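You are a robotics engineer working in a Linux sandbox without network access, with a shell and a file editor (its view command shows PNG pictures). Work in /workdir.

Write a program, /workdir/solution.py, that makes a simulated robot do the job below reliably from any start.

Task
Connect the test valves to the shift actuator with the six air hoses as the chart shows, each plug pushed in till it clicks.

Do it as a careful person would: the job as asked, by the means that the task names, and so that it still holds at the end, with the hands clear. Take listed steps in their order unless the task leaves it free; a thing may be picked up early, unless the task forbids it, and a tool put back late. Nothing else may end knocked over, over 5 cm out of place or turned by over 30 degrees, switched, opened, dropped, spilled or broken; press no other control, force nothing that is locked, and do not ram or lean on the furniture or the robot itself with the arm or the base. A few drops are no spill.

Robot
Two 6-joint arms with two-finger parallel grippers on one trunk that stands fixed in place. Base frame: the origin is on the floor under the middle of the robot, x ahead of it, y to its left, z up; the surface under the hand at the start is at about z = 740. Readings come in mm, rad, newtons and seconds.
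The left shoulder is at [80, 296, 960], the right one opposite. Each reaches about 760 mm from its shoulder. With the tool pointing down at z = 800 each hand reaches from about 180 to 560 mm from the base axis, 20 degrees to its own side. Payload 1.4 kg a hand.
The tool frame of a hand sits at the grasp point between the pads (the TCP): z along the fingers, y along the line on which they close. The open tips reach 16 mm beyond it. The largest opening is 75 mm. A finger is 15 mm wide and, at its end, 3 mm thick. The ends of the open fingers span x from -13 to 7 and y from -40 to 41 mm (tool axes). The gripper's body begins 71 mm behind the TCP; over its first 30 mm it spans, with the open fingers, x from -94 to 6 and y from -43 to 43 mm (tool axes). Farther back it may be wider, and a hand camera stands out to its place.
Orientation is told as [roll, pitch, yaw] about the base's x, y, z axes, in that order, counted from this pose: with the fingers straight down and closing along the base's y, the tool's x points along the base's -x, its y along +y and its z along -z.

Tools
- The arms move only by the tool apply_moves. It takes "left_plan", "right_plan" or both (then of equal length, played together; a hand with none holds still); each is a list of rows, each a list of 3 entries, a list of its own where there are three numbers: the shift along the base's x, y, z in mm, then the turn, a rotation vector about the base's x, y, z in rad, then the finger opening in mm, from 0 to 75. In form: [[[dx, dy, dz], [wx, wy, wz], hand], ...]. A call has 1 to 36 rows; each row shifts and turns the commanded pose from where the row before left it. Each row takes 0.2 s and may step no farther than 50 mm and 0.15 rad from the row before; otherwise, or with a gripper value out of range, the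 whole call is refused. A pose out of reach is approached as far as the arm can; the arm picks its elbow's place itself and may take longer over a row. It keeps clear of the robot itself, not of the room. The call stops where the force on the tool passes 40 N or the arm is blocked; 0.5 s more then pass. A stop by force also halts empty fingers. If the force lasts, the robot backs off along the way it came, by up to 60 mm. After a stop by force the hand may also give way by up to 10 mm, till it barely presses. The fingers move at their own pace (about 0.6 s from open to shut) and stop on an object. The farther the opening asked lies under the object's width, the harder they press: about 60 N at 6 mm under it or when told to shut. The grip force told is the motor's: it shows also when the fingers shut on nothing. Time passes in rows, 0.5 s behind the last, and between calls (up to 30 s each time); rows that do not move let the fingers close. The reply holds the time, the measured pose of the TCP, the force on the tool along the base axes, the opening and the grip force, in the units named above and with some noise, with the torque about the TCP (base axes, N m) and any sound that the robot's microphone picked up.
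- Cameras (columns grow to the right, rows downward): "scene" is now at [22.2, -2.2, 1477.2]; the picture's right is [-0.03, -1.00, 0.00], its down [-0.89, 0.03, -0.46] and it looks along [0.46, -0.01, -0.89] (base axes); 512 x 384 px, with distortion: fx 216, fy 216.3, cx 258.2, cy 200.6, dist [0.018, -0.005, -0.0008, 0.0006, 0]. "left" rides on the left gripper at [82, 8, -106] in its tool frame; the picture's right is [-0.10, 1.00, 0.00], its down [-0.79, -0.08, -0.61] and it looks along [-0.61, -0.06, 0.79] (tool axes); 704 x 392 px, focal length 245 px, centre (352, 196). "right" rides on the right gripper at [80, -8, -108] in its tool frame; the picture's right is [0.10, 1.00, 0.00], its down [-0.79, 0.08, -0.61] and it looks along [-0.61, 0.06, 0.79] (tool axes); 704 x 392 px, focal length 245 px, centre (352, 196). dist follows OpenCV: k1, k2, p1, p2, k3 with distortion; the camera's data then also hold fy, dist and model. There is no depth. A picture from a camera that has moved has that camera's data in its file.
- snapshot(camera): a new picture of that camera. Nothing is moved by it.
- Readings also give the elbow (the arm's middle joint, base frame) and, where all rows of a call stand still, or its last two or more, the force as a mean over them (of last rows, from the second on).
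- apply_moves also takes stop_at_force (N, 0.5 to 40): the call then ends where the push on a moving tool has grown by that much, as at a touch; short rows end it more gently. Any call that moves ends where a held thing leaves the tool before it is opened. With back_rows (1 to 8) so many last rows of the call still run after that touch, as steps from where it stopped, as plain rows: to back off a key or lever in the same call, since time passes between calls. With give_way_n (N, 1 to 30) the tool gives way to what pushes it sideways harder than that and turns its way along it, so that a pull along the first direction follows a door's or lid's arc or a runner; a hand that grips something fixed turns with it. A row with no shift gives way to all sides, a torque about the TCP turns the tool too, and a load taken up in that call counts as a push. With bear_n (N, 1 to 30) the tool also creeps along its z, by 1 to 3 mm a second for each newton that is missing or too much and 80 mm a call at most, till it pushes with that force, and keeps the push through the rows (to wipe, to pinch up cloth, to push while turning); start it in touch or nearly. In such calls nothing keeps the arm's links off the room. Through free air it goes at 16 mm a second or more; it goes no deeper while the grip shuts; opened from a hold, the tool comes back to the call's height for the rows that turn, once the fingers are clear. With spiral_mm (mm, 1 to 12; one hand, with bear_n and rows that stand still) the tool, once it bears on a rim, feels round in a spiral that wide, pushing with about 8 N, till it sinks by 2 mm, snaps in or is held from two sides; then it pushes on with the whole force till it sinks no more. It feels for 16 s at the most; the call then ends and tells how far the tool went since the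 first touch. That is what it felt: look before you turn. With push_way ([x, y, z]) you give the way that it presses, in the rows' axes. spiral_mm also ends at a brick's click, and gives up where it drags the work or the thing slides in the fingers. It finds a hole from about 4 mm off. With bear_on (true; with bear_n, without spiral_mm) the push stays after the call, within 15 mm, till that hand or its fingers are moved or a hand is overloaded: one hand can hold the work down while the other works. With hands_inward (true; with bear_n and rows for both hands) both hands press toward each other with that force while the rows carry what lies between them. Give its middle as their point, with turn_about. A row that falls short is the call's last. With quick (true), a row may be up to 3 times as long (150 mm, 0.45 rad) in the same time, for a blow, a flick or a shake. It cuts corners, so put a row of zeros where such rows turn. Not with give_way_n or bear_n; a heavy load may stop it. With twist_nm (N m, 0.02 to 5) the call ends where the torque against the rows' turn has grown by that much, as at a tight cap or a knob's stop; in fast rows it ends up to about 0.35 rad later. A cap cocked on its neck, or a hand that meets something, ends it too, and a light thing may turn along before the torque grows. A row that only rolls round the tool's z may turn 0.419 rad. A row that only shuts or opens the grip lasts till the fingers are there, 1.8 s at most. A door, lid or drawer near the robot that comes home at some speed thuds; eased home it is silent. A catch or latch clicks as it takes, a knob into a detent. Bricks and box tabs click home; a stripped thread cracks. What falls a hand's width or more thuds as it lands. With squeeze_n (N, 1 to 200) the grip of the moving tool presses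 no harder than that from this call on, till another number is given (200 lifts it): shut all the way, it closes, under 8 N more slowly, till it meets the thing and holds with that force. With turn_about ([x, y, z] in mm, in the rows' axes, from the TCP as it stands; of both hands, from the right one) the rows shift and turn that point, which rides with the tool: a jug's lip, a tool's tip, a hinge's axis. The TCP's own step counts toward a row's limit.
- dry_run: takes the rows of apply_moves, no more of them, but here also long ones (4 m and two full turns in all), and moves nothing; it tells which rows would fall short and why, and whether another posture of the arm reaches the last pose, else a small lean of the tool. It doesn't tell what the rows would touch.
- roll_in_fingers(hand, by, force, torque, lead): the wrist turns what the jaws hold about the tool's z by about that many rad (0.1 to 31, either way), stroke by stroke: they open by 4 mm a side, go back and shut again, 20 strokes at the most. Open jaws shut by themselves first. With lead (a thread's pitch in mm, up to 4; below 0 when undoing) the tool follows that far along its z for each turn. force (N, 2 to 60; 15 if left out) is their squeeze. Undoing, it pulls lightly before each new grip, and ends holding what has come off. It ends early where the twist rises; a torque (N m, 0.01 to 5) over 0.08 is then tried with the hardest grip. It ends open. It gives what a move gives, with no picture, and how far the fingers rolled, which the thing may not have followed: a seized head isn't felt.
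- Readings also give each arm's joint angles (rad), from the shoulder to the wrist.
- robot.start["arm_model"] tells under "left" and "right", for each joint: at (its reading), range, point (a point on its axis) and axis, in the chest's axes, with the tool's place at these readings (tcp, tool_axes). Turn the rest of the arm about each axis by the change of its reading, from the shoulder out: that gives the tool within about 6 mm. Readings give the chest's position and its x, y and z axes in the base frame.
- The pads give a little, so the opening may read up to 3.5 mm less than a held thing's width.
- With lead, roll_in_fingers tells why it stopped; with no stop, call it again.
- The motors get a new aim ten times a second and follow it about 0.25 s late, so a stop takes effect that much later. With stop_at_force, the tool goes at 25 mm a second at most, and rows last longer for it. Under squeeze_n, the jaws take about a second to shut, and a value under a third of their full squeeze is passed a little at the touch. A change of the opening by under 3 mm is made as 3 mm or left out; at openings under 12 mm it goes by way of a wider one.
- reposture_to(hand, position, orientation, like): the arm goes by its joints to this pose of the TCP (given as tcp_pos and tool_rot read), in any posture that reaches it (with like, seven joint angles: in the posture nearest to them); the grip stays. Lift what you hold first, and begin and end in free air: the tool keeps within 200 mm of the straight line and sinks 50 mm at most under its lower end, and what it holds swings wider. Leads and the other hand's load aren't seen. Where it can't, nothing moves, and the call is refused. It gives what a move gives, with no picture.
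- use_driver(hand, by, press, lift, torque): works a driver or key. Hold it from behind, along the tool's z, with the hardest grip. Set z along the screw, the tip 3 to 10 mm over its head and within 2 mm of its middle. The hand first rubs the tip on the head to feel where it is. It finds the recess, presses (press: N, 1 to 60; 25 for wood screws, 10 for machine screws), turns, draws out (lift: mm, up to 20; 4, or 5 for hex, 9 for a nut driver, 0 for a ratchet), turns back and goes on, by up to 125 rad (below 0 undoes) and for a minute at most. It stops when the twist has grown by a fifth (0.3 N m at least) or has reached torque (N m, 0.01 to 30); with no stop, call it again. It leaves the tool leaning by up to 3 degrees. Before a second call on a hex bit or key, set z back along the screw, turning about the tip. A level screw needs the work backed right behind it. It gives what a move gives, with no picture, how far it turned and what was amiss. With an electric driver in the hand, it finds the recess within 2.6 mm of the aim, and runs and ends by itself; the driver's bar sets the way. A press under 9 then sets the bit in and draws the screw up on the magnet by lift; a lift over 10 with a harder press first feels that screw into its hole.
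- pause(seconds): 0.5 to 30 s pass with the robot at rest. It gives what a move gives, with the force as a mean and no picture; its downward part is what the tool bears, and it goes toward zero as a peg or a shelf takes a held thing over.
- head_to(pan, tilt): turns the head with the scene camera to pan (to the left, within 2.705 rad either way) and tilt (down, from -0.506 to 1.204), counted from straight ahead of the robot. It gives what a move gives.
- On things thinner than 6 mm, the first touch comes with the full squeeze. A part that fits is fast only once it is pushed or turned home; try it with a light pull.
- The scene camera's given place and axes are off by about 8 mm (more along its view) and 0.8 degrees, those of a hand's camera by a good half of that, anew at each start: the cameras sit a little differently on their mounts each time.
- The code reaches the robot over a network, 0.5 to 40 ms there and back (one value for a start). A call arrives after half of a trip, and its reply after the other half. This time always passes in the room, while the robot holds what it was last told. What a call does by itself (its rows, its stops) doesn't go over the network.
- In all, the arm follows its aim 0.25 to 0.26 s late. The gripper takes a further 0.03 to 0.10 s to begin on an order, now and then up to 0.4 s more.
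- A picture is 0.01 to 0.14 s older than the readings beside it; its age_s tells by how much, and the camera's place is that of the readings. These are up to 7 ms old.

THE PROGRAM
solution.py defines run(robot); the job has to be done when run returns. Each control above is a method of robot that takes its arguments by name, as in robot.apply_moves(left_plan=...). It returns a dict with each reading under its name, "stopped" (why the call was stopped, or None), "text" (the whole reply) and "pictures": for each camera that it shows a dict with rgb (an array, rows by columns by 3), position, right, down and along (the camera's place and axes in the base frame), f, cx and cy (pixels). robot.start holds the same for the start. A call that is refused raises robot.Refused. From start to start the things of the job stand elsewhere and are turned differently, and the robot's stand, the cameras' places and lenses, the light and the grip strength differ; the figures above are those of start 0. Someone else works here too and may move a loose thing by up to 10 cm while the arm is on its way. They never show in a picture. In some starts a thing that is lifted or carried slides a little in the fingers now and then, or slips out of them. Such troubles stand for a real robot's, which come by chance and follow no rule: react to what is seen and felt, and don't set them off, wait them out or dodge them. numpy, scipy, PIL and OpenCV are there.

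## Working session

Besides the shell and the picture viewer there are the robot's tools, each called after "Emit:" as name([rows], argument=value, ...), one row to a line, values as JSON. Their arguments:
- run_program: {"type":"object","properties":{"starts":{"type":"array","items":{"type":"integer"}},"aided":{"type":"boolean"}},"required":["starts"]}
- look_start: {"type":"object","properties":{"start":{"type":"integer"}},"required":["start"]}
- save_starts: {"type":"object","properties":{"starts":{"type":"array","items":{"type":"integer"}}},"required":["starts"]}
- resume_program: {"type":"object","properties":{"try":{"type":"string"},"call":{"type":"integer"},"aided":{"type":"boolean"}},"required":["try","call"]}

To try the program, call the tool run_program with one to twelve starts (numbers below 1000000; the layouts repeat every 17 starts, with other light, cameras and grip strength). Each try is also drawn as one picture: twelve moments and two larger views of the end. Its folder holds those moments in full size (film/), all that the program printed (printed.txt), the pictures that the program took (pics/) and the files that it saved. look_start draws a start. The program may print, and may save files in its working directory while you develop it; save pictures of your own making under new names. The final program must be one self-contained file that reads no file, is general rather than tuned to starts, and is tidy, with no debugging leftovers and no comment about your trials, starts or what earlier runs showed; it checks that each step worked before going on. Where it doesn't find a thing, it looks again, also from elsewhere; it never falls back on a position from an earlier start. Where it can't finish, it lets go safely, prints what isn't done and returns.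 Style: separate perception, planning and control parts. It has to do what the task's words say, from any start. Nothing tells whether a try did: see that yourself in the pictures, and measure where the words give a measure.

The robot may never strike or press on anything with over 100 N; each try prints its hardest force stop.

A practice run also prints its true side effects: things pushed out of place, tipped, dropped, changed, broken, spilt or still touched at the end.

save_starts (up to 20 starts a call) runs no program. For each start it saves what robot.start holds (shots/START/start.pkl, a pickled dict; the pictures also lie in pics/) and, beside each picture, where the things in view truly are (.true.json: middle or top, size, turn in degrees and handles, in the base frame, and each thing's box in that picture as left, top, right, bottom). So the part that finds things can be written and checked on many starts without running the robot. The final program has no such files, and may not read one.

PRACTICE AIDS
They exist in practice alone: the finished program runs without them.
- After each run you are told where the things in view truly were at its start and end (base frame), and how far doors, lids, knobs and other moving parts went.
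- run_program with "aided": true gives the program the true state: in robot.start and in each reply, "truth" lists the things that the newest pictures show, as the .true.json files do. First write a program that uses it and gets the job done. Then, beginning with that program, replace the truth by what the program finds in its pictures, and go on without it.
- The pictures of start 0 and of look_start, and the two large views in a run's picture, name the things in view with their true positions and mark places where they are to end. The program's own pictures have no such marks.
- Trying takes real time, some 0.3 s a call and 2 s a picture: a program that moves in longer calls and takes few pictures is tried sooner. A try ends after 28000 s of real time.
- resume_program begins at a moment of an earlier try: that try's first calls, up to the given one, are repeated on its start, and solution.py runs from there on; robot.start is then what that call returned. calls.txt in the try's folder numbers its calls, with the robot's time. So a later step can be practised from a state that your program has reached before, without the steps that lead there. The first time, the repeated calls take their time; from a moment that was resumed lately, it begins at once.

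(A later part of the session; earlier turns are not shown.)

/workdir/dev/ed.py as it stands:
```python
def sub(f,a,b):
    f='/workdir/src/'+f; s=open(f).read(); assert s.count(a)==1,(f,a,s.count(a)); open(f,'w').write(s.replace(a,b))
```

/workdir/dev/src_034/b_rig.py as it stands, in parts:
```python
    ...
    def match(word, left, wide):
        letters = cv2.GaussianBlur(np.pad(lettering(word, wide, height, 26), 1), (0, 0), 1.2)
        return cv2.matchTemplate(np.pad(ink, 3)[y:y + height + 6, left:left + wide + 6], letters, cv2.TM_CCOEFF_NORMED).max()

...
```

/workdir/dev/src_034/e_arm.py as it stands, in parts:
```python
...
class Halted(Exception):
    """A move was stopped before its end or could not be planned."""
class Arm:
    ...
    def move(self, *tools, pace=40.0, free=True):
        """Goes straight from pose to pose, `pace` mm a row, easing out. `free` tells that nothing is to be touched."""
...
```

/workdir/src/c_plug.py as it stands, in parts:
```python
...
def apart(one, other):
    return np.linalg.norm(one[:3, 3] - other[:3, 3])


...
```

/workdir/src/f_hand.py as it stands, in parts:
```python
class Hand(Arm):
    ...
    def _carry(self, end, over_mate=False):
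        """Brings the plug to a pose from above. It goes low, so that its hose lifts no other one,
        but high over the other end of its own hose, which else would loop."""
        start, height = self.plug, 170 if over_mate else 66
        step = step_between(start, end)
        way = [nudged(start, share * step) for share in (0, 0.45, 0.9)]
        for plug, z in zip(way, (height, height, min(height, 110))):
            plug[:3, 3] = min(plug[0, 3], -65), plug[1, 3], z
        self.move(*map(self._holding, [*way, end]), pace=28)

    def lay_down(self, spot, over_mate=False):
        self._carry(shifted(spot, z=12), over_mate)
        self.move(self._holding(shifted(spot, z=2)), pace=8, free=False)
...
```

```bash
cd /workdir; grep -E "STEP|TROUBLE|plan|stuck" runs/036_start356/notes.txt | cut -c1-210 | tail -50
```

```text
 187.4 STEP left white [-115.5   82.1] 90.00 [-17.  90.] (0.55, 0, False) 
 246.6 plan 10.04 Yl130 Wr-249 Gr-131 Br-51 Gl210 Rr170 Ol-169 Rl-89 Or50 | g<w0.4/0.8 o<y0.1/0.5
 246.6 STEP left yellow [-108.4  -68.2] 130.00 [-17. 130.] (0.55, 0, False) 
 296.6 plan 9.68 Wr-249 Gr-131 Br-51 Gl210 Ol-169 Rr170 Rl-89 Or50 | g<y0.0/0.5 g<y0.9/0.5 g<w0.4/0.8 w<y0.1/0.5
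 296.6 STEP right white [-133.     3.8] -249.00 [ -17. -249.] (0.55, 0, False) 
 376.6 plan 8.53 Gr-131 Br-51 Gl210 Rr170 Rl-89 Ol-169 Or50 | g<w0.9/0.5
 376.6 STEP right green [-51.5 -14. ] -131.00 [ -17. -131.] (0.55, 0, False) 
 430.6 plan 5.91 Br-51 Gl210 Rr170 Rl-89 Ol-169 Or50 | g<w0.8/0.5
 430.6 STEP left blue [-122.1  142.2] -51.00 [-17. -51.] (0.55, 0, False) 
 478.2 plan 5.80 Gl210 Rr170 Rl-89 Ol-169 Or50 | g<b0.1/0.5 g<w0.8/0.5
 478.2 STEP left green [-56.1  62.1] 210.00 [-17. 210.] (0.55, 0, False) 
 496.4 TROUBLE something is in the fingers' way
 509.2 plan 6.21 Ol-169 Gl210 Rr170 Rl-89 Or50 | g<b0.1/0.5 g<y1.0/0.5 g<w0.8/0.5
 509.2 STEP right orange [-161.9 -202.9] -169.00 [ -17. -169.] (0.55, 0, False) 
 546.5 plan 6.38 Rr170 Rl-89 Gl210 Ol50 | g<b0.1/0.5 g<y1.0/0.5 g<w0.8/0.5
 546.5 STEP left red [-72.  320.4] 170.00 [-17. 170.] (0.55, 0, False) 
 591.7 plan 6.53 Rr-89 Ol50 Gl210 | g<b0.1/0.5 g<y1.0/0.5 g<w0.8/0.5 g<o0.6/0.6
 591.7 STEP left red [-64.9 395.6] -89.00 [-17. -89.] (0.55, 0, False) 
 638.9 plan 5.85 Ol50 Gl210 | g<b0.1/0.5 g<r0.2/0.5 g<y0.6/0.5 g<y1.0/0.5 g<w0.8/0.5 g<o0.6/0.6
 638.9 STEP right orange [-132.4 -276.1] 50.00 [-17.  50.] (0.55, 0, False) 
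 685.4 plan 5.50 Gl210 | g<b0.1/0.5 g<r0.2/0.5 g<y0.9/0.5 g<y1.0/0.5 g<w0.8/0.5 g<o0.2/0.5 g<o0.9/0.5
 685.4 STEP left green [-56.   60.8] 210.00 [-17. 210.] (0.55, 0, False) 
 700.2 TROUBLE something is in the fingers' way
 719.8 stuck green Place(x=-56.0, y=60.0, heading=np.float64(0.49), seated=False)  9
 719.8 plan 15.31 Gl210 | g<b0.1/0.5 g<r0.2/0.5 g<y1.0/0.5 g<w0.8/0.5 g<o0.9/0.5
 719.8 STEP left green [-55.9  60.5] 210.00 [-17. 210.] (0.55, 0, False) 
 736.1 TROUBLE something is in the fingers' way
 756.4 plan 5.31 Gl210 | g<b0.1/0.5 g<r0.2/0.5 g<y0.9/0.5 g<w0.8/0.5 g<o0.9/0.5
 756.4 STEP left green [-56.   60.5] 210.00 [-17. 210.] (0.55, 0, False) 
 791.6 TROUBLE something is in the fingers' way
 805.2 stuck green Place(x=-53.0, y=59.0, heading=np.float64(0.43), seated=False) boxed 9
 805.2 plan 15.07 Gl_120 Gl210 | g<b0.2/0.5 g<r0.2/0.5 g<y0.9/0.5 g<w0.8/0.5 g<o0.9/0.5
 805.2 STEP left green [-52.9  59.4] None [-223.4  144. ] (0.0, 0.0, False) PULL [-100.6   35.9]
 814.3 TROUBLE the fingers did not close on the hose
 827.5 stuck green Place(x=-63.0, y=70.0, heading=np.float64(0.57), seated=False)  9
 827.5 plan 15.12 Gl210 | g<b0.1/0.5 g<r0.2/0.5 g<y0.9/0.5 g<w0.8/0.5 g<o0.9/0.5
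 827.5 STEP left green [-63.   70.3] 210.00 [-17. 210.] (0.55, 0, False) 
 849.0 TROUBLE the fingers did not close on the plug alone
 862.0 stuck green Place(x=-42.0, y=80.0, heading=np.float64(0.69), seated=False) boxed 9
 862.0 plan 14.84 Gl_120 Gl210 | g<b0.2/0.5 g<r0.3/0.5 g<y1.0/0.5 g<w0.8/0.5 g<o0.9/0.5
 862.0 STEP left green [-42.2  80.5] None [-219.1  133.1] (0.0, 0.0, False) PULL [-78.7  52.9]
 871.7 TROUBLE the fingers did not close on the hose
 884.8 plan 4.96 Gl210 | g<b0.2/0.5 g<r0.3/0.5 g<y0.9/0.5 g<w0.8/0.5 g<o0.9/0.5
 884.8 STEP left green [-49.7  84.6] 210.00 [-17. 210.] (0.55, 0, False) 
 900.5 TROUBLE something is in the fingers' way
 913.8 stuck green Place(x=-48.0, y=85.0, heading=np.float64(0.73), seated=False)  9
 913.8 plan 15.10 Gl_120 Gl210 | g<b0.2/0.5 g<r0.3/0.5 g<y0.9/0.5 g<w0.8/0.5 g<o0.9/0.5
 913.8 STEP left green [-48.4  85.5] None [-234.8  136.3] (0.0, 0.0, False) PULL [-96.6  47.8]
 941.5 plan 3.10 Gl210 | g<b0.1/0.5 g<r0.1/0.5 g<y0.9/0.5 g<y0.9/0.5 g<w0.8/0.5 g<o0.9/0.5
 941.5 STEP left green [-103.9   98.8] 210.00 [-17. 210.] (0.55, 0, False) 
```

```bash
cd /workdir; cat dev/sum.py; cat dev/steps.py; cat dev/chk.py; cat dev/build.py; cat dev/devhead.py
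```

```text
# one line per run: the steps with their outcome
import sys,glob,re
for f in sorted(sum((glob.glob(f'/workdir/runs/{p}*/notes.txt') for p in sys.argv[1:]),[])):
    out=[]
    for blk in open(f).read().split(' STEP ')[1:]:
        L=blk.split('\n'); m=re.match(r'(\w)\w+ (\w)\w+ \[(.*?)\] (\S+) \[(.*?)\]',L[0]); t=sum(' touch ' in l for l in L); p=sum(' pushed ' in l for l in L)
        tr=[l[15:] for l in L if 'TROUBLE' in l]; sw=[l.split()[2] for l in L if ' down ' in l]
        short=lambda x:next((v for k,v in {'no longer':'gone',"fingers' way":'way','alone':'width','did not go':'noin','reach':'reach','slipped':'slid','left the tool':'lost','blocked':'blocked','force':'force'}.items() if k in x),x[:25])
        out.append(m[1]+m[2].upper()+('~' if m[4]=='None' else '')+'%d'%float(m[5].split()[1])+('' if not sw or sw[0]=='0' else 's')+(f'({t},{p})' if t>1 or p>1 else '')+''.join('!'+short(x) for x in tr))
    print(f.split('/')[-2],' '.join(out))
# top-down views (both hand cameras, rear and high) at each planning cycle: steps.py RUN [first] [count] [out]
exec(open('/workdir/dev/base.py').read())
run=sys.argv[1]; a0=int(sys.argv[2]) if len(sys.argv)>2 else 0; n=int(sys.argv[3]) if len(sys.argv)>3 else 18
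S=1.9; X,Y=np.meshgrid(np.arange(40,-370,-S),np.arange(490,-490,-S),indexing='ij'); G=np.stack([X,Y,X*0+6],-1)
px=lambda P:(int((490-P[1,3])/S),int((40-P[0,3])/S)); ims=[]
for i,(snaps,l) in enumerate(cycles(run)):
    if not a0<=i<a0+n: continue
    im=np.zeros(G.shape,np.uint8)
    for k in snaps[:4]:
        p=pic_of(k); q=p.pixels(G,k[6]); m=p.holds(q)&(Y*SIDE[k[1]]>=0); im[m]=sample(p.rgb[...,::-1].copy(),q)[m]
    if l: cv2.circle(im,px(l[3]),15,(255,0,255),1); cv2.drawMarker(im,px(l[5]),(255,0,255),0,9)
    cv2.putText(im,f'{i} '+(f'{l[1][0]} {l[2]} {l[4]}' if l else 'end'),(4,208),0,.5,(0,255,255),1); ims.append(im)
tile(ims,3,sys.argv[4] if len(sys.argv)>4 else 'v/m.png',False)
# chk.py PREFIX... : last true state of the plugs against the chart, from the logs
exec(open('/workdir/dev/base.py').read())
CH={'blue':(250.,-51.),'green':(210.,-131.),'red':(170.,-89.),'yellow':(130.,-211.),'white':(90.,-249.),'orange':(50.,-169.)}
for d in sorted(sum((glob.glob(f'/workdir/runs/{p}*/log.pkl') for p in sys.argv[1:]),[])):
    run=d.split('/')[-2]; st,log=read_log(run); state={}
    for l in log:
        if l[0]=='snap':
            for t in l[2].get('truth') or ():
                c=t['name'].split()[0]
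                if t['name'].endswith('hose plug') and t['centre'][2]>772:
                    for y in CH[c]:
                        if abs(t['centre'][1]-y)<4: state[y]=t['centre'][0]
    print(run,'T=%d'%[l for l in log if l[0]=='go'][-1][4]['time_s'],'steps',sum(l[0]=='step' for l in log),{int(y):state.get(y) for y in SOCKETS if state.get(y,0)<507})
import sys,glob,re
# build.py final | dev [extra files]
mode=sys.argv[1]; parts=[open(f).read() for f in sorted(glob.glob('/workdir/src/*.py'))]
if mode=='dev': parts.insert(1,open('/workdir/dev/devhead.py').read()); parts+=[open(f).read() for f in sys.argv[2:]]
s=''.join(parts)
if mode=='final': s=''.join(l for l in s.splitlines(True) if not l.rstrip().endswith('#dev'))
open('/workdir/solution.py','w').write(s); compile(s,'solution.py','exec'); print(len(s.splitlines()),'lines')
import pickle as _pickle, time as _time
np.set_printoptions(suppress=True, linewidth=220, precision=1)
LOG = []
NOTES = []
DEG = np.array([1, 1, 1, 57.3, 57.3, 57.3])
def note(*a):
    t = next((l[4]["time_s"] for l in reversed(LOG) if l[0] == "go"), 0)
    NOTES.append("%6.1f " % t + " ".join("%.2f" % x if isinstance(x, float) else str(x) for x in a))
def dump(robot):
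    open("notes.txt", "w").write("\n".join(NOTES) + "\n")
    import dataclasses
    out = []
    for l in LOG:
        l = [dataclasses.asdict(x) if dataclasses.is_dataclass(x) else x for x in l]
        if l[0] == "snap":
            l[2] = dict(l[2], pictures={k: dict(p, rgb=cv2.imencode(".png", np.ascontiguousarray(p["rgb"]))[1]) for k, p in l[2]["pictures"].items()})
        out.append(l)
    _pickle.dump((robot.start, out), open("log.pkl", "wb"))
def extra(text):
    return [l for l in text.split("\n") if not l.startswith(("left", "right", "chest", "head", "time", "stops so"))]
def true_plugs(truth,col): return [pose(turn([0,0,np.radians(t['yaw']+90)])@turn([0,np.radians(90-t['tilt']),0]),np.array(t['centre'])-[515,0,740])@pose(point=(-10,0,0)) for t in truth or () if t['name']==col+' hose plug']
```

```bash
cd /workdir; python dev/steps.py 036_start356 5 12 2>&1 | tail -3; sed -n '/478.2 STEP/,/509.2/p' runs/036_start356/notes.txt | cut -c1-220; sed -n '/685.4 STEP/,/805.2/p' runs/036_start356/notes.txt | grep -E "hover|near|down|TROUBLE" | cut -c1-220
```

```text
 478.2 STEP left green [-56.1  62.1] 210.00 [-17. 210.] (0.55, 0, False) 
 486.1 look 419 (15, array([3.6, 1.8, 3.1, 0.1, 0.2, 0.3]))
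 486.1 hover 0.55 cover yellow [(33, 0), (33, -11), (22, -11)] 1.00 [ 1.6  0.6 -1.1 -0.1  0.3  3.8] [ 0.9  0.3 -0.9 -0.1  0.2  0.8]
 496.4 down 33 [-13.6  -2.3   0.9   0.2  -3.   -0.8]
 496.4 TROUBLE something is in the fingers' way
 505.1 look 437 (14, array([-0.8, -0.9, -1.9,  0.1, -0. , -0.1]))
 505.1 look 438 (14, array([ 1. , -0.1, -0.1, -0.3, -0.3, -0.3]))
 509.2 look 443 (17, array([-1.5, -1. , -0.1, -0.2, -0.1, -0.1]))
 690.1 hover 0.76 cover yellow [(22, 0), (33, 0), (22, -11)] 1.00 [ 0.7  0.1 -1.  -0.1  0.3  2.8] [ 0.8  0.  -1.2 -0.1  0.2  1. ]
 700.2 down 33 [-26.1   1.   -4.1  -0.7  -4.8  -1.5]
 700.2 TROUBLE something is in the fingers' way
 726.4 hover 0.79 cover yellow [(12, 0), (22, 0), (12, -11)] 1.00 [-1.2 -0.3  0.9 -0.   0.1 -2.6] [-1.1 -0.6  0.8 -0.   0.   0.2]
 736.1 down 12 [-5.5  2.3 -4.5 -0.8 -1.   0.2]
 736.1 TROUBLE something is in the fingers' way
 762.7 hover 0.80 cover None [(12, 0), (22, 0), (12, -11)] 1.00 [-0.9 -0.2  0.8 -0.1  0.2 -1.4] [-0.9 -0.5  0.7 -0.1  0.1 -0.2]
 769.0 near 0.61 [ 0.2 -0.4 -0.  -0.   0.1  0.8] [-0.7 -0.9  0.6 -0.1  0.2  0.6] tool [ 3.4  3.  -8.2  0.2 -0.1 -0.2]
 772.4 down 0 [ 1.1 -0.3 -3.2  0.1  0.4  0.5]
 781.0 hover 0.79 cover None [(12, 0), (0, -11), (0, 0)] 1.00 [-1.6  8.5 -0.9 -0.1  0.1  2. ] [ 0.2 -0.2 -0.3 -0.2  0.3  0.8]
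 787.3 near 0.66 [ 0.1 -0.2  0.3 -0.  -0.  -1. ] [ 0.3 -0.4  0.  -0.2  0.3 -0.2] tool [23.7 15.9 -2.5  0.3 -0.4  1.1]
 791.6 down 22 [-15.2   2.3  -4.3  -0.8  -2.9  -0.7]
 791.6 TROUBLE something is in the fingers' way
```

View /workdir/v/m.png

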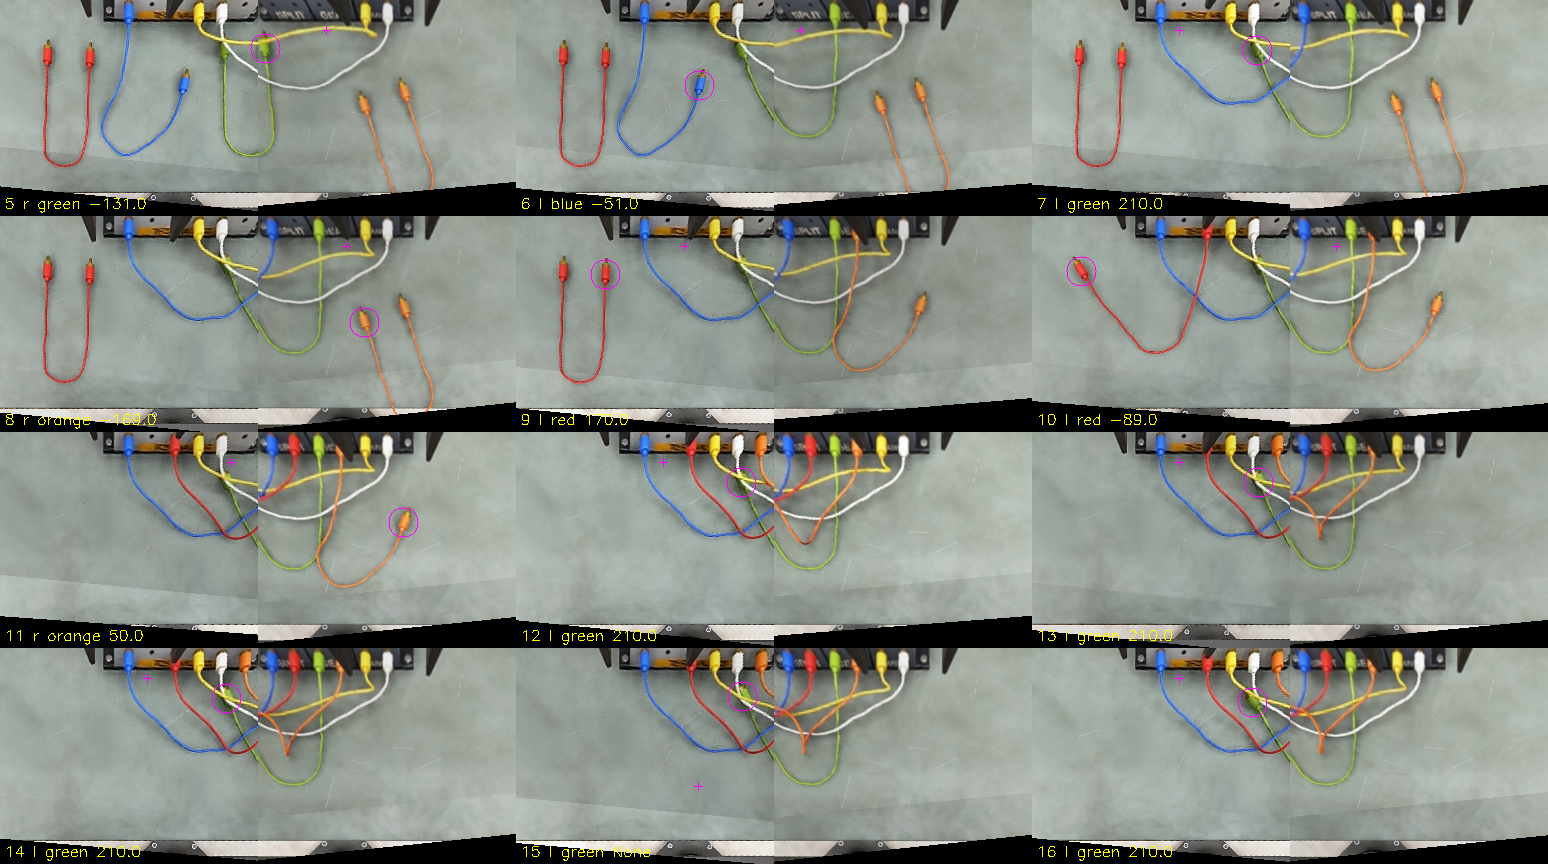

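```bash
cd /workdir; grep -n -i "rip" runs/036_start355/calls.txt | head; grep -E "STEP|TROUBLE|held|approach|touch" runs/036_start355/notes.txt | cut -c1-230 | awk '/STEP/{n++} n>=6 && n<=9' | head -50
```

```text
 392.3 STEP left green [-28.4 -41.8] 210.00 [-17. 210.] (0.55, -0.25, False) 
 440.2 held 0.97 tip [-19.  198.1  47. ] axis [-1.1 -0.4] grip [-5.6  0.6 14.9] [-6.   0.7  3.2 -1.9  0.5 -1.1] F [-3.2 -1.7  1.7] 14.50 0 free [0.2 0.2]
 442.7 approach [2.3 4.2 1.7] [-1.6 -1.6 -3.3  1.  23.2 -1. ]
 442.7 held 0.96 tip [ -6.5 205.7  40.2] axis [-0.2 -0.6] grip [-5.7  0.6 14.8] [-6.5  0.8  3.5 -1.1  0.6 -0.2] F [-3.5 -2.   0.2] 14.50 0 free [0.6 0.4]
 445.0 approach [1.6 2.1 1. ] [-1.9 -0.8 -2.  -1.   9.3 -1.8]
 445.0 held 0.96 tip [ -6.1 207.6  40.3] axis [-0.4 -0.4] grip [-5.7  0.7 14.8] [-6.1  0.8  3.8 -0.5  1.4 -0.4] F [-4.7  0.   0.9] 14.50 0 free [0.2 0.2]
 447.4 approach [0.7 0.  0.1] [ 0.8  0.8 -0.4 -2.7  3.9  3.8]
 447.4 held 0.94 tip [ -5.  209.8  41.6] axis [-0.4 -0.1] grip [-5.7  0.6 14.8] [-6.   1.3  3.9 -0.   1.1 -1.4] F [-5.6 -2.2  2.1] 14.50 0 free [0.3 0.3]
 449.6 touch (0, 0) [-0.1  0.3 -0.4] [ -4.6 210.1  41. ]
 451.0 held 0.93 tip [ -4.8 209.5  40.8] axis [-1.1 -2.3] grip [-5.7  0.5 14.4] [-5.8  1.1  4.3  0.6  3.3 -1.1] F [-19.7  -0.8   8.7] 14.50 0 free [-1.9  0.2]
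 453.6 approach [3.1 0.2 1.4] [-0.6  0.9 -4.2 -6.2  5.4  5.7]
 453.6 held 0.94 tip [ -4.4 211.3  41.4] axis [ 0.6 -0.2] grip [-5.9  0.7 14.4] [-6.4  0.7  4.   0.   3.2 -3.4] F [-5.9 -1.2  0.9] 14.50 0 free [-2.3  0.2]
 456.1 approach [-0.3 -0.1  0.2] [-1.7 -1.8  1.8 -0.8 -5.9 -2.7]
 456.1 held 0.94 tip [ -4.  210.4  42. ] axis [-0.1  0.1] grip [-5.9  0.6 14.5] [-6.   1.   3.5  0.1  2.9 -3.1] F [-5.1 -0.7  0.4] 14.50 0 free [-1.5 -1.5]
 458.1 touch (0, 0.6) [0.1 0.2 0.2] [ -3.5 210.6  41.2]
 459.4 held 0.90 tip [  2.2 210.2  40.5] axis [-0.  -1.9] grip [-6.5  0.8 14. ] [-4.8  1.   3.4  0.3  6.9 -5. ] F [-16.4  -1.7   7.3] 14.50 0 free [-5.2 -1.9]
 461.4 held 0.88 tip [  2.3 210.   40.4] axis [-0.4 -2.2] grip [-6.4  0.7 14. ] [-4.8  1.1  3.5  0.1  7.2 -5.4] F [ 0.3 -1.3  0.4] 14.50 0 free [-5.2 -2.3]
 464.9 held 0.87 tip [  1.7 210.1  40.8] axis [0.1 1.9] grip [-6.2  0.4 14.1] [-5.5  1.6  3.3 -1.3  7.  -9. ] F [ 6.2 -1.3 -5.2] 14.50 0 free [-4.2 -4.2]
 467.4 approach [-1.4 -2.   0.3] [ 6.1 -3.3  4.5 -1.6  0.7 -4.2]
 467.4 held 0.96 tip [ -1.6 210.3  42.4] axis [0.9 4. ] grip [-6.8  0.8 16.1] [-3.6  0.6  3.  -0.2  0.  -4.1] F [-2.6 -0.3  2.4] 14.50 0 free [-2.2 -4.2]
 469.8 approach [ 6.6  1.1 -0.4] [ -7.8  11.5 -11.5 -15.7  -5.9  -8.9]
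 469.8 held 0.99 tip [-10.4 208.9  40.6] axis [-0.  -0.4] grip [-7.4  0.9 16.2] [-3.4  0.9  2.8  0.1  0.4 -0. ] F [-3.9 -0.9  0.8] 14.50 0 free [-1.4 -4.2]
 472.2 approach [ 1.8  1.1 -0.5] [-2.3  2.6  0.4 -9.1  3.2  0.5]
 472.2 held 0.96 tip [ -8.4 209.1  39.9] axis [-0.3 -4.1] grip [-6.1  0.6 14.4] [-5.4  0.1  4.2  0.   4.1  0.7] F [-4.3 -1.5  0.6] 14.50 0 free [-1.9 -2.2]
 475.9 touch (0, -1.0) [-0.3  2.2 -1.1] [ -5.3 210.2  32.4]
 477.2 held 0.97 tip [ -5.3 209.7  32.7] axis [-0.7 -3. ] grip [-6.3  0.6 14.4] [-5.3  1.1  4.5  0.1  4.  -0.7] F [-16.8  -0.2   3.4] 14.50 0 free [-1.4 -1.9]
 479.8 approach [3.1 1.8 1.2] [-1.1  0.6 -1.8 -8.9 11.7 -1.4]
 479.8 held 0.93 tip [ -4.3 210.3  42. ] axis [-0.  -0.3] grip [-6.   0.7 14.4] [-5.3  0.9  3.7 -0.5  3.3 -3. ] F [-3.9 -1.6  0.4] 14.50 0 free [-1.1 -1.4]
 481.9 touch (1.1, 0.5) [-0.3  0.2 -0.9] [ -3.1 210.8  40.8]
 483.2 held 0.92 tip [  2.3 210.3  41.2] axis [ 0.  -1.7] grip [-6.2  0.7 14.2] [-5.8  0.9  3.8  0.1  5.7 -3.9] F [-16.8  -0.3   6.1] 14.50 0 free [-3.2 -1.4]
 485.1 held 0.92 tip [  2.9 210.2  41.2] axis [-0.1 -2.1] grip [-6.2  0.7 14.2] [-5.2  0.9  4.  -0.   6.1 -4.1] F [ 0. -1. -1.] 14.50 0 free [-3.5 -1.9]
 488.6 held 0.90 tip [  2.3 210.3  41.6] axis [0.5 2. ] grip [-6.   0.5 14.4] [-5.8  1.3  3.8 -1.   5.  -6.6] F [ 7.9 -1.8 -3.9] 14.50 0 free [-1.8 -1.8]
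 491.1 approach [ 5.2 -1.2  0.5] [  0.7   6.7  -5.1 -19.6   1.9  -4.2]
 491.1 held 0.97 tip [ -9.6 207.9  42.6] axis [0.1 1.2] grip [-6.3  0.7 15.3] [-4.6  1.2  3.5 -0.   1.8 -1.9] F [-2.9 -0.3  0.5] 14.50 0 free [-1.1 -1.8]
 493.6 approach [3.1 1.  0.6] [ -3.7   5.2 -10.7   2.5  -0.4  -5.5]
 493.6 held 0.97 tip [ -7.2 208.1  41.6] axis [-0.2  0. ] grip [-6.3  0.7 15.3] [-5.2  0.4  2.8 -0.1  1.  -1.2] F [-4.1 -0.3  0.9] 14.50 0 free [-1.8 -1.8]
 496.0 approach [0.9 0.1 0.2] [  2.   -1.4   4.9 -11.    6.9   1.5]
 496.0 held 0.97 tip [ -5.2 208.6  41.3] axis [ 0.1 -0.5] grip [-6.2  0.7 15.3] [-5.2  0.7  3.7 -0.2  1.5 -0.9] F [-3.3 -1.1  1.1] 14.50 0 free [-1.1 -1.8]
 498.3 touch (-1.1, 0.5) [-0.2  1.2 -0.5] [ -3.3 210.1  40.6]
 499.6 held 0.98 tip [ -3.4 209.7  41.1] axis [-0.5 -2.6] grip [-6.3  0.7 15.2] [-4.4  0.6  3.3  0.4  1.6  1.5] F [-19.2  -0.6   8.6] 14.50 0 free [-1.6 -1.6]
 502.2 approach [2.1 1.3 0.6] [-0.8  2.  -4.3 -1.8  9.1  2.5]
 502.2 held 0.94 tip [ -3.4 209.9  43.9] axis [-0.3  0. ] grip [-6.2  0.7 15.1] [-5.4  1.2  3.2 -0.2  2.  -1.3] F [-4.  -1.8  0. ] 14.50 0 free [-1.5 -1.5]
 504.2 touch (0, 1.8) [-0.1 -0.6 -0.3] [ -2.7 210.3  41.6]
 505.6 held 0.97 tip [ -2.9 209.8  41.8] axis [-0.1 -2.7] grip [-6.3  0.7 15.2] [-4.9  0.7  4.1  0.5  1.7  0.9] F [-19.8   0.3   7.4] 14.50 0 free [-1.2 -1.5]
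 534.1 STEP left blue [-79.1  74.2] None [-58. -10.] (0.55, 0.0, False) 
 549.5 TROUBLE the plug is no longer where it was
 579.8 STEP right yellow [ -73.8 -157.6] -211.00 [ -17. -211.] (0.55, 0, False) 
 598.1 held 0.96 tip [ -19.2 -209.4   47.4] axis [-0.5 -0.6] grip [-8.9 -1.  11.4] [-0.2 -0.2  0.7 -0.2  0.6  0.5] F [-3.5 -1.2  1.2] 14.70 0 free [-1.7 -1.7]
 600.5 approach [2.4 0.6 1.8] [ 1.3 -2.1 -1.4 -7.   3.5  1.4]
 600.5 held 0.97 tip [  -5.4 -212.1   39.6] axis [-0.2 -0.8] grip [-10.5  -1.1  11.3] [ 0.6  0.   1.  -0.   0.8 -0.2] F [-2.9 -0.1  1.3] 14.70 0 free [3.4 0.9]
```

```bash
cd /workdir; cat > dev/t70.py <<'E'
# how far the tip is from where it should be at the first look before a socket, and the force there
import sys,glob,re,numpy as np
rows=[]
for f in sorted(sum((glob.glob(f'/workdir/runs/{p}*/notes.txt') for p in sys.argv[1:]),[])):
    for blk in open(f).read().split(' STEP ')[1:]:
        L=blk.split('\n'); m=re.match(r'(\w)\w+ (\w+) \[(.*?)\] (\S+) \[(.*?)\]',L[0])
        if m[4]=='None': continue
        h=[l for l in L if ' held ' in l]
        if not h: continue
        v=lambda k,l:np.array(re.search(k+r' \[(.*?)\]',l)[1].split(),float)
        tip=v('tip',h[0]); F=v('F',h[0]); d=tip-[-16,float(m[4]),48]
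        rows.append((np.linalg.norm(d),f.split('/')[-2],m[2],m[4],d.round(1),F,[l[15:45] for l in L if 'TROUBLE' in l],sum(' touch ' in l for l in L)))
rows.sort(key=lambda r:-r[0]); print(len(rows),np.percentile([r[0] for r in rows],[50,90,95,99]))
for r in rows[:22]: print('%.0f'%r[0],*r[1:])
E
python dev/t70.py 029 03
```

```text
Traceback (most recent call last):
  File "/workdir/dev/t70.py", line 11, in <module>
    tip=v('tip',h[0]); F=v('F',h[0]); d=tip-[-16,float(m[4]),48]
  File "/workdir/dev/t70.py", line 10, in <lambda>
    v=lambda k,l:np.array(re.search(k+r' \[(.*?)\]',l)[1].split(),float)
                          ~~~~~~~~~~~~~~~~~~~~~~~~~~~~^^^
TypeError: 'NoneType' object is not subscriptable
```

```bash
cd /workdir; sed -i "s/h=\[l for l in L if ' held ' in l\]/h=[l for l in L if ' held ' in l and ' F [' in l]/" dev/t70.py; python dev/t70.py 029 03; grep -E "STEP|TROUBLE" runs/036_start355/notes.txt | cut -c1-130 | sed -n 10,30p
```

```text
500 [ 3.73429993  8.37329059 15.82281258 32.55265255]
118 036_start355 blue -51.00 [-10.8 115.4  24.1] [-3.2 12.  -3.5] ['stopped in row 5 (right hand):'] 0
48 035_start151 green 210.00 [  3.1 -47.    8.7] [-4.5 -4.   0. ] [] 2
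34 030_start8 blue -51.00 [32.7  0.  -8.6] [-4.  -2.8  1. ] [] 1
33 030_start8 blue -51.00 [31.9 -0.1 -8.5] [-5.2 -2.5  1.1] [] 1
33 030_start8 blue -51.00 [31.6  0.  -8.4] [-5.1 -1.5  1.8] [] 1
33 030_start8 blue -51.00 [31.5 -0.3 -8.2] [-5.3 -2.5  2.1] [] 1
32 030_start8 blue -51.00 [31.5 -0.3 -7.9] [-4.2 -1.7  2. ] [] 1
32 030_start8 blue -51.00 [31.4 -0.3 -8.1] [-4.4 -2.5  1.5] [] 1
32 030_start8 blue -51.00 [31.3 -0.4 -8.3] [-5.4 -2.6  1.1] [] 1
32 030_start16 blue -51.00 [31.3 -0.3 -8.2] [-6.2 -2.2  1.6] ['the plug did not go in'] 0
32 030_start8 blue -51.00 [31.2 -0.3 -8.2] [-5.5 -2.9  0.2] [] 1
30 029_start8 yellow 130.00 [ 19.8 -21.6  -4.6] [-4.3 -1.3  0.6] ['the plug did not go in'] 1
25 031_start7 yellow -211.00 [23.2 -0.1 -9.4] [-4.7 -0.5  3.5] ['the plug did not go in'] 0
25 031_start7 white 90.00 [23.1 -0.1 -8.6] [-5.9  3.1  2.4] ['stopped in row 5 (left hand): '] 0
25 031_start7 white 90.00 [23.  -0.1 -8.5] [-4.9  2.3  2. ] ['the plug did not go in'] 0
24 031_start7 blue 250.00 [22.7  0.  -8.8] [-5.9  1.4  1.2] ['stopped in row 3 (left hand): '] 0
24 035_start168 yellow -211.00 [ 20.4   1.1 -13. ] [-6.7 -0.1  2.8] ['the plug did not go in'] 6
23 031_start7 yellow -211.00 [21.9 -0.5 -8.2] [-4.9 -0.4  1.2] ['the plug did not go in'] 0
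23 030_start16 green 210.00 [ 12.4 -12.  -15.4] [-4.  -0.3  1.8] ['the plug has slipped in the fi'] 0
23 035_start134 yellow 130.00 [ -4.8 -22.    0.3] [-2.8 -1.6  0.9] [] 2
22 036_start345 white -249.00 [-0.7 22.   1.2] [-4.5  2.8  1.3] [] 2
22 036_start356 white -249.00 [-5.8 20.9 -0.5] [-4.   3.6  1. ] [] 2
 644.1 STEP left blue [-76.4  71.8] None [-58. -10.] (0.55, 0.0, False) 
 658.7 TROUBLE the plug is no longer where it was
 686.4 STEP left blue [-76.4  71.5] None [-212.2  -27. ] (0.0, 0.0, False) PULL [-97.9 101.2]
 726.1 STEP left yellow [-35.5 -73.5] 130.00 [-17. 130.] (0.55, 0, False) 
 746.7 TROUBLE something is in the fingers' way
 761.3 STEP left red [ 18.8 353.6] 170.00 [-17. 170.] (0.55, 0, False) 
 817.2 STEP left yellow [-30.4 -75.3] 130.00 [-17. 130.] (0.55, 0, False) 
 869.2 STEP left red [ 64.8 408. ] -89.00 [-17. -89.] (0.55, 0, False) 
 920.7 STEP right blue [-57.7 100.5] -51.00 [-17. -51.] (0.55, -0.25, False) 
 931.0 TROUBLE the plug is no longer where it was
 971.2 STEP right orange [ -73.7 -221.4] -169.00 [ -17. -169.] (0.55, 0, False) 
1085.7 STEP left blue [-57.3  96.2] None [-223.   -39.2] (0.0, 0.0, True) PULL [-30.9  40.6]
1095.9 TROUBLE the hose is no longer where it was
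1112.0 STEP right orange [ -47. -294.] 50.00 [-17.  50.] (0.55, 0, False) 
1153.8 STEP right blue [-57.5  96.6] -51.00 [-17. -51.] (0.55, -0.25, False) 
1173.7 TROUBLE the fingers did not close on the plug alone
1211.0 STEP left blue [-43.2 108.2] None [-168.5   -4.3] (0.0, 0.0, False) PULL [-77.   61.3]
1226.5 TROUBLE stopped in row 9 (left hand): the held thing left the tool; the commanded pose is now the measured one
1262.1 STEP left blue [-46.1 100.4] None [-171.1   -8.5] (0.0, 0.0, False) PULL [-80.5  50.6]
1308.7 STEP left blue [-95.5  99.9] -51.00 [-17. -51.] (0.55, 0, False) 
1351.4 TROUBLE something is in the fingers' way
```

```bash
cd /workdir; python - <<'E'
exec(open('dev/ed.py').read())
sub('f_hand.py',"""        self.move(*map(self._holding, [*way, end]), pace=28)
""","""        self.move(*map(self._holding, [*way, end]), pace=28)
        if apart(self.plug, end) > 55:
            raise Halted("the hose is caught and would tear")
""")
E
rm -rf dev/src_037; cp -r src dev/src_037; python dev/build.py dev
```

```text
2002 lines
```

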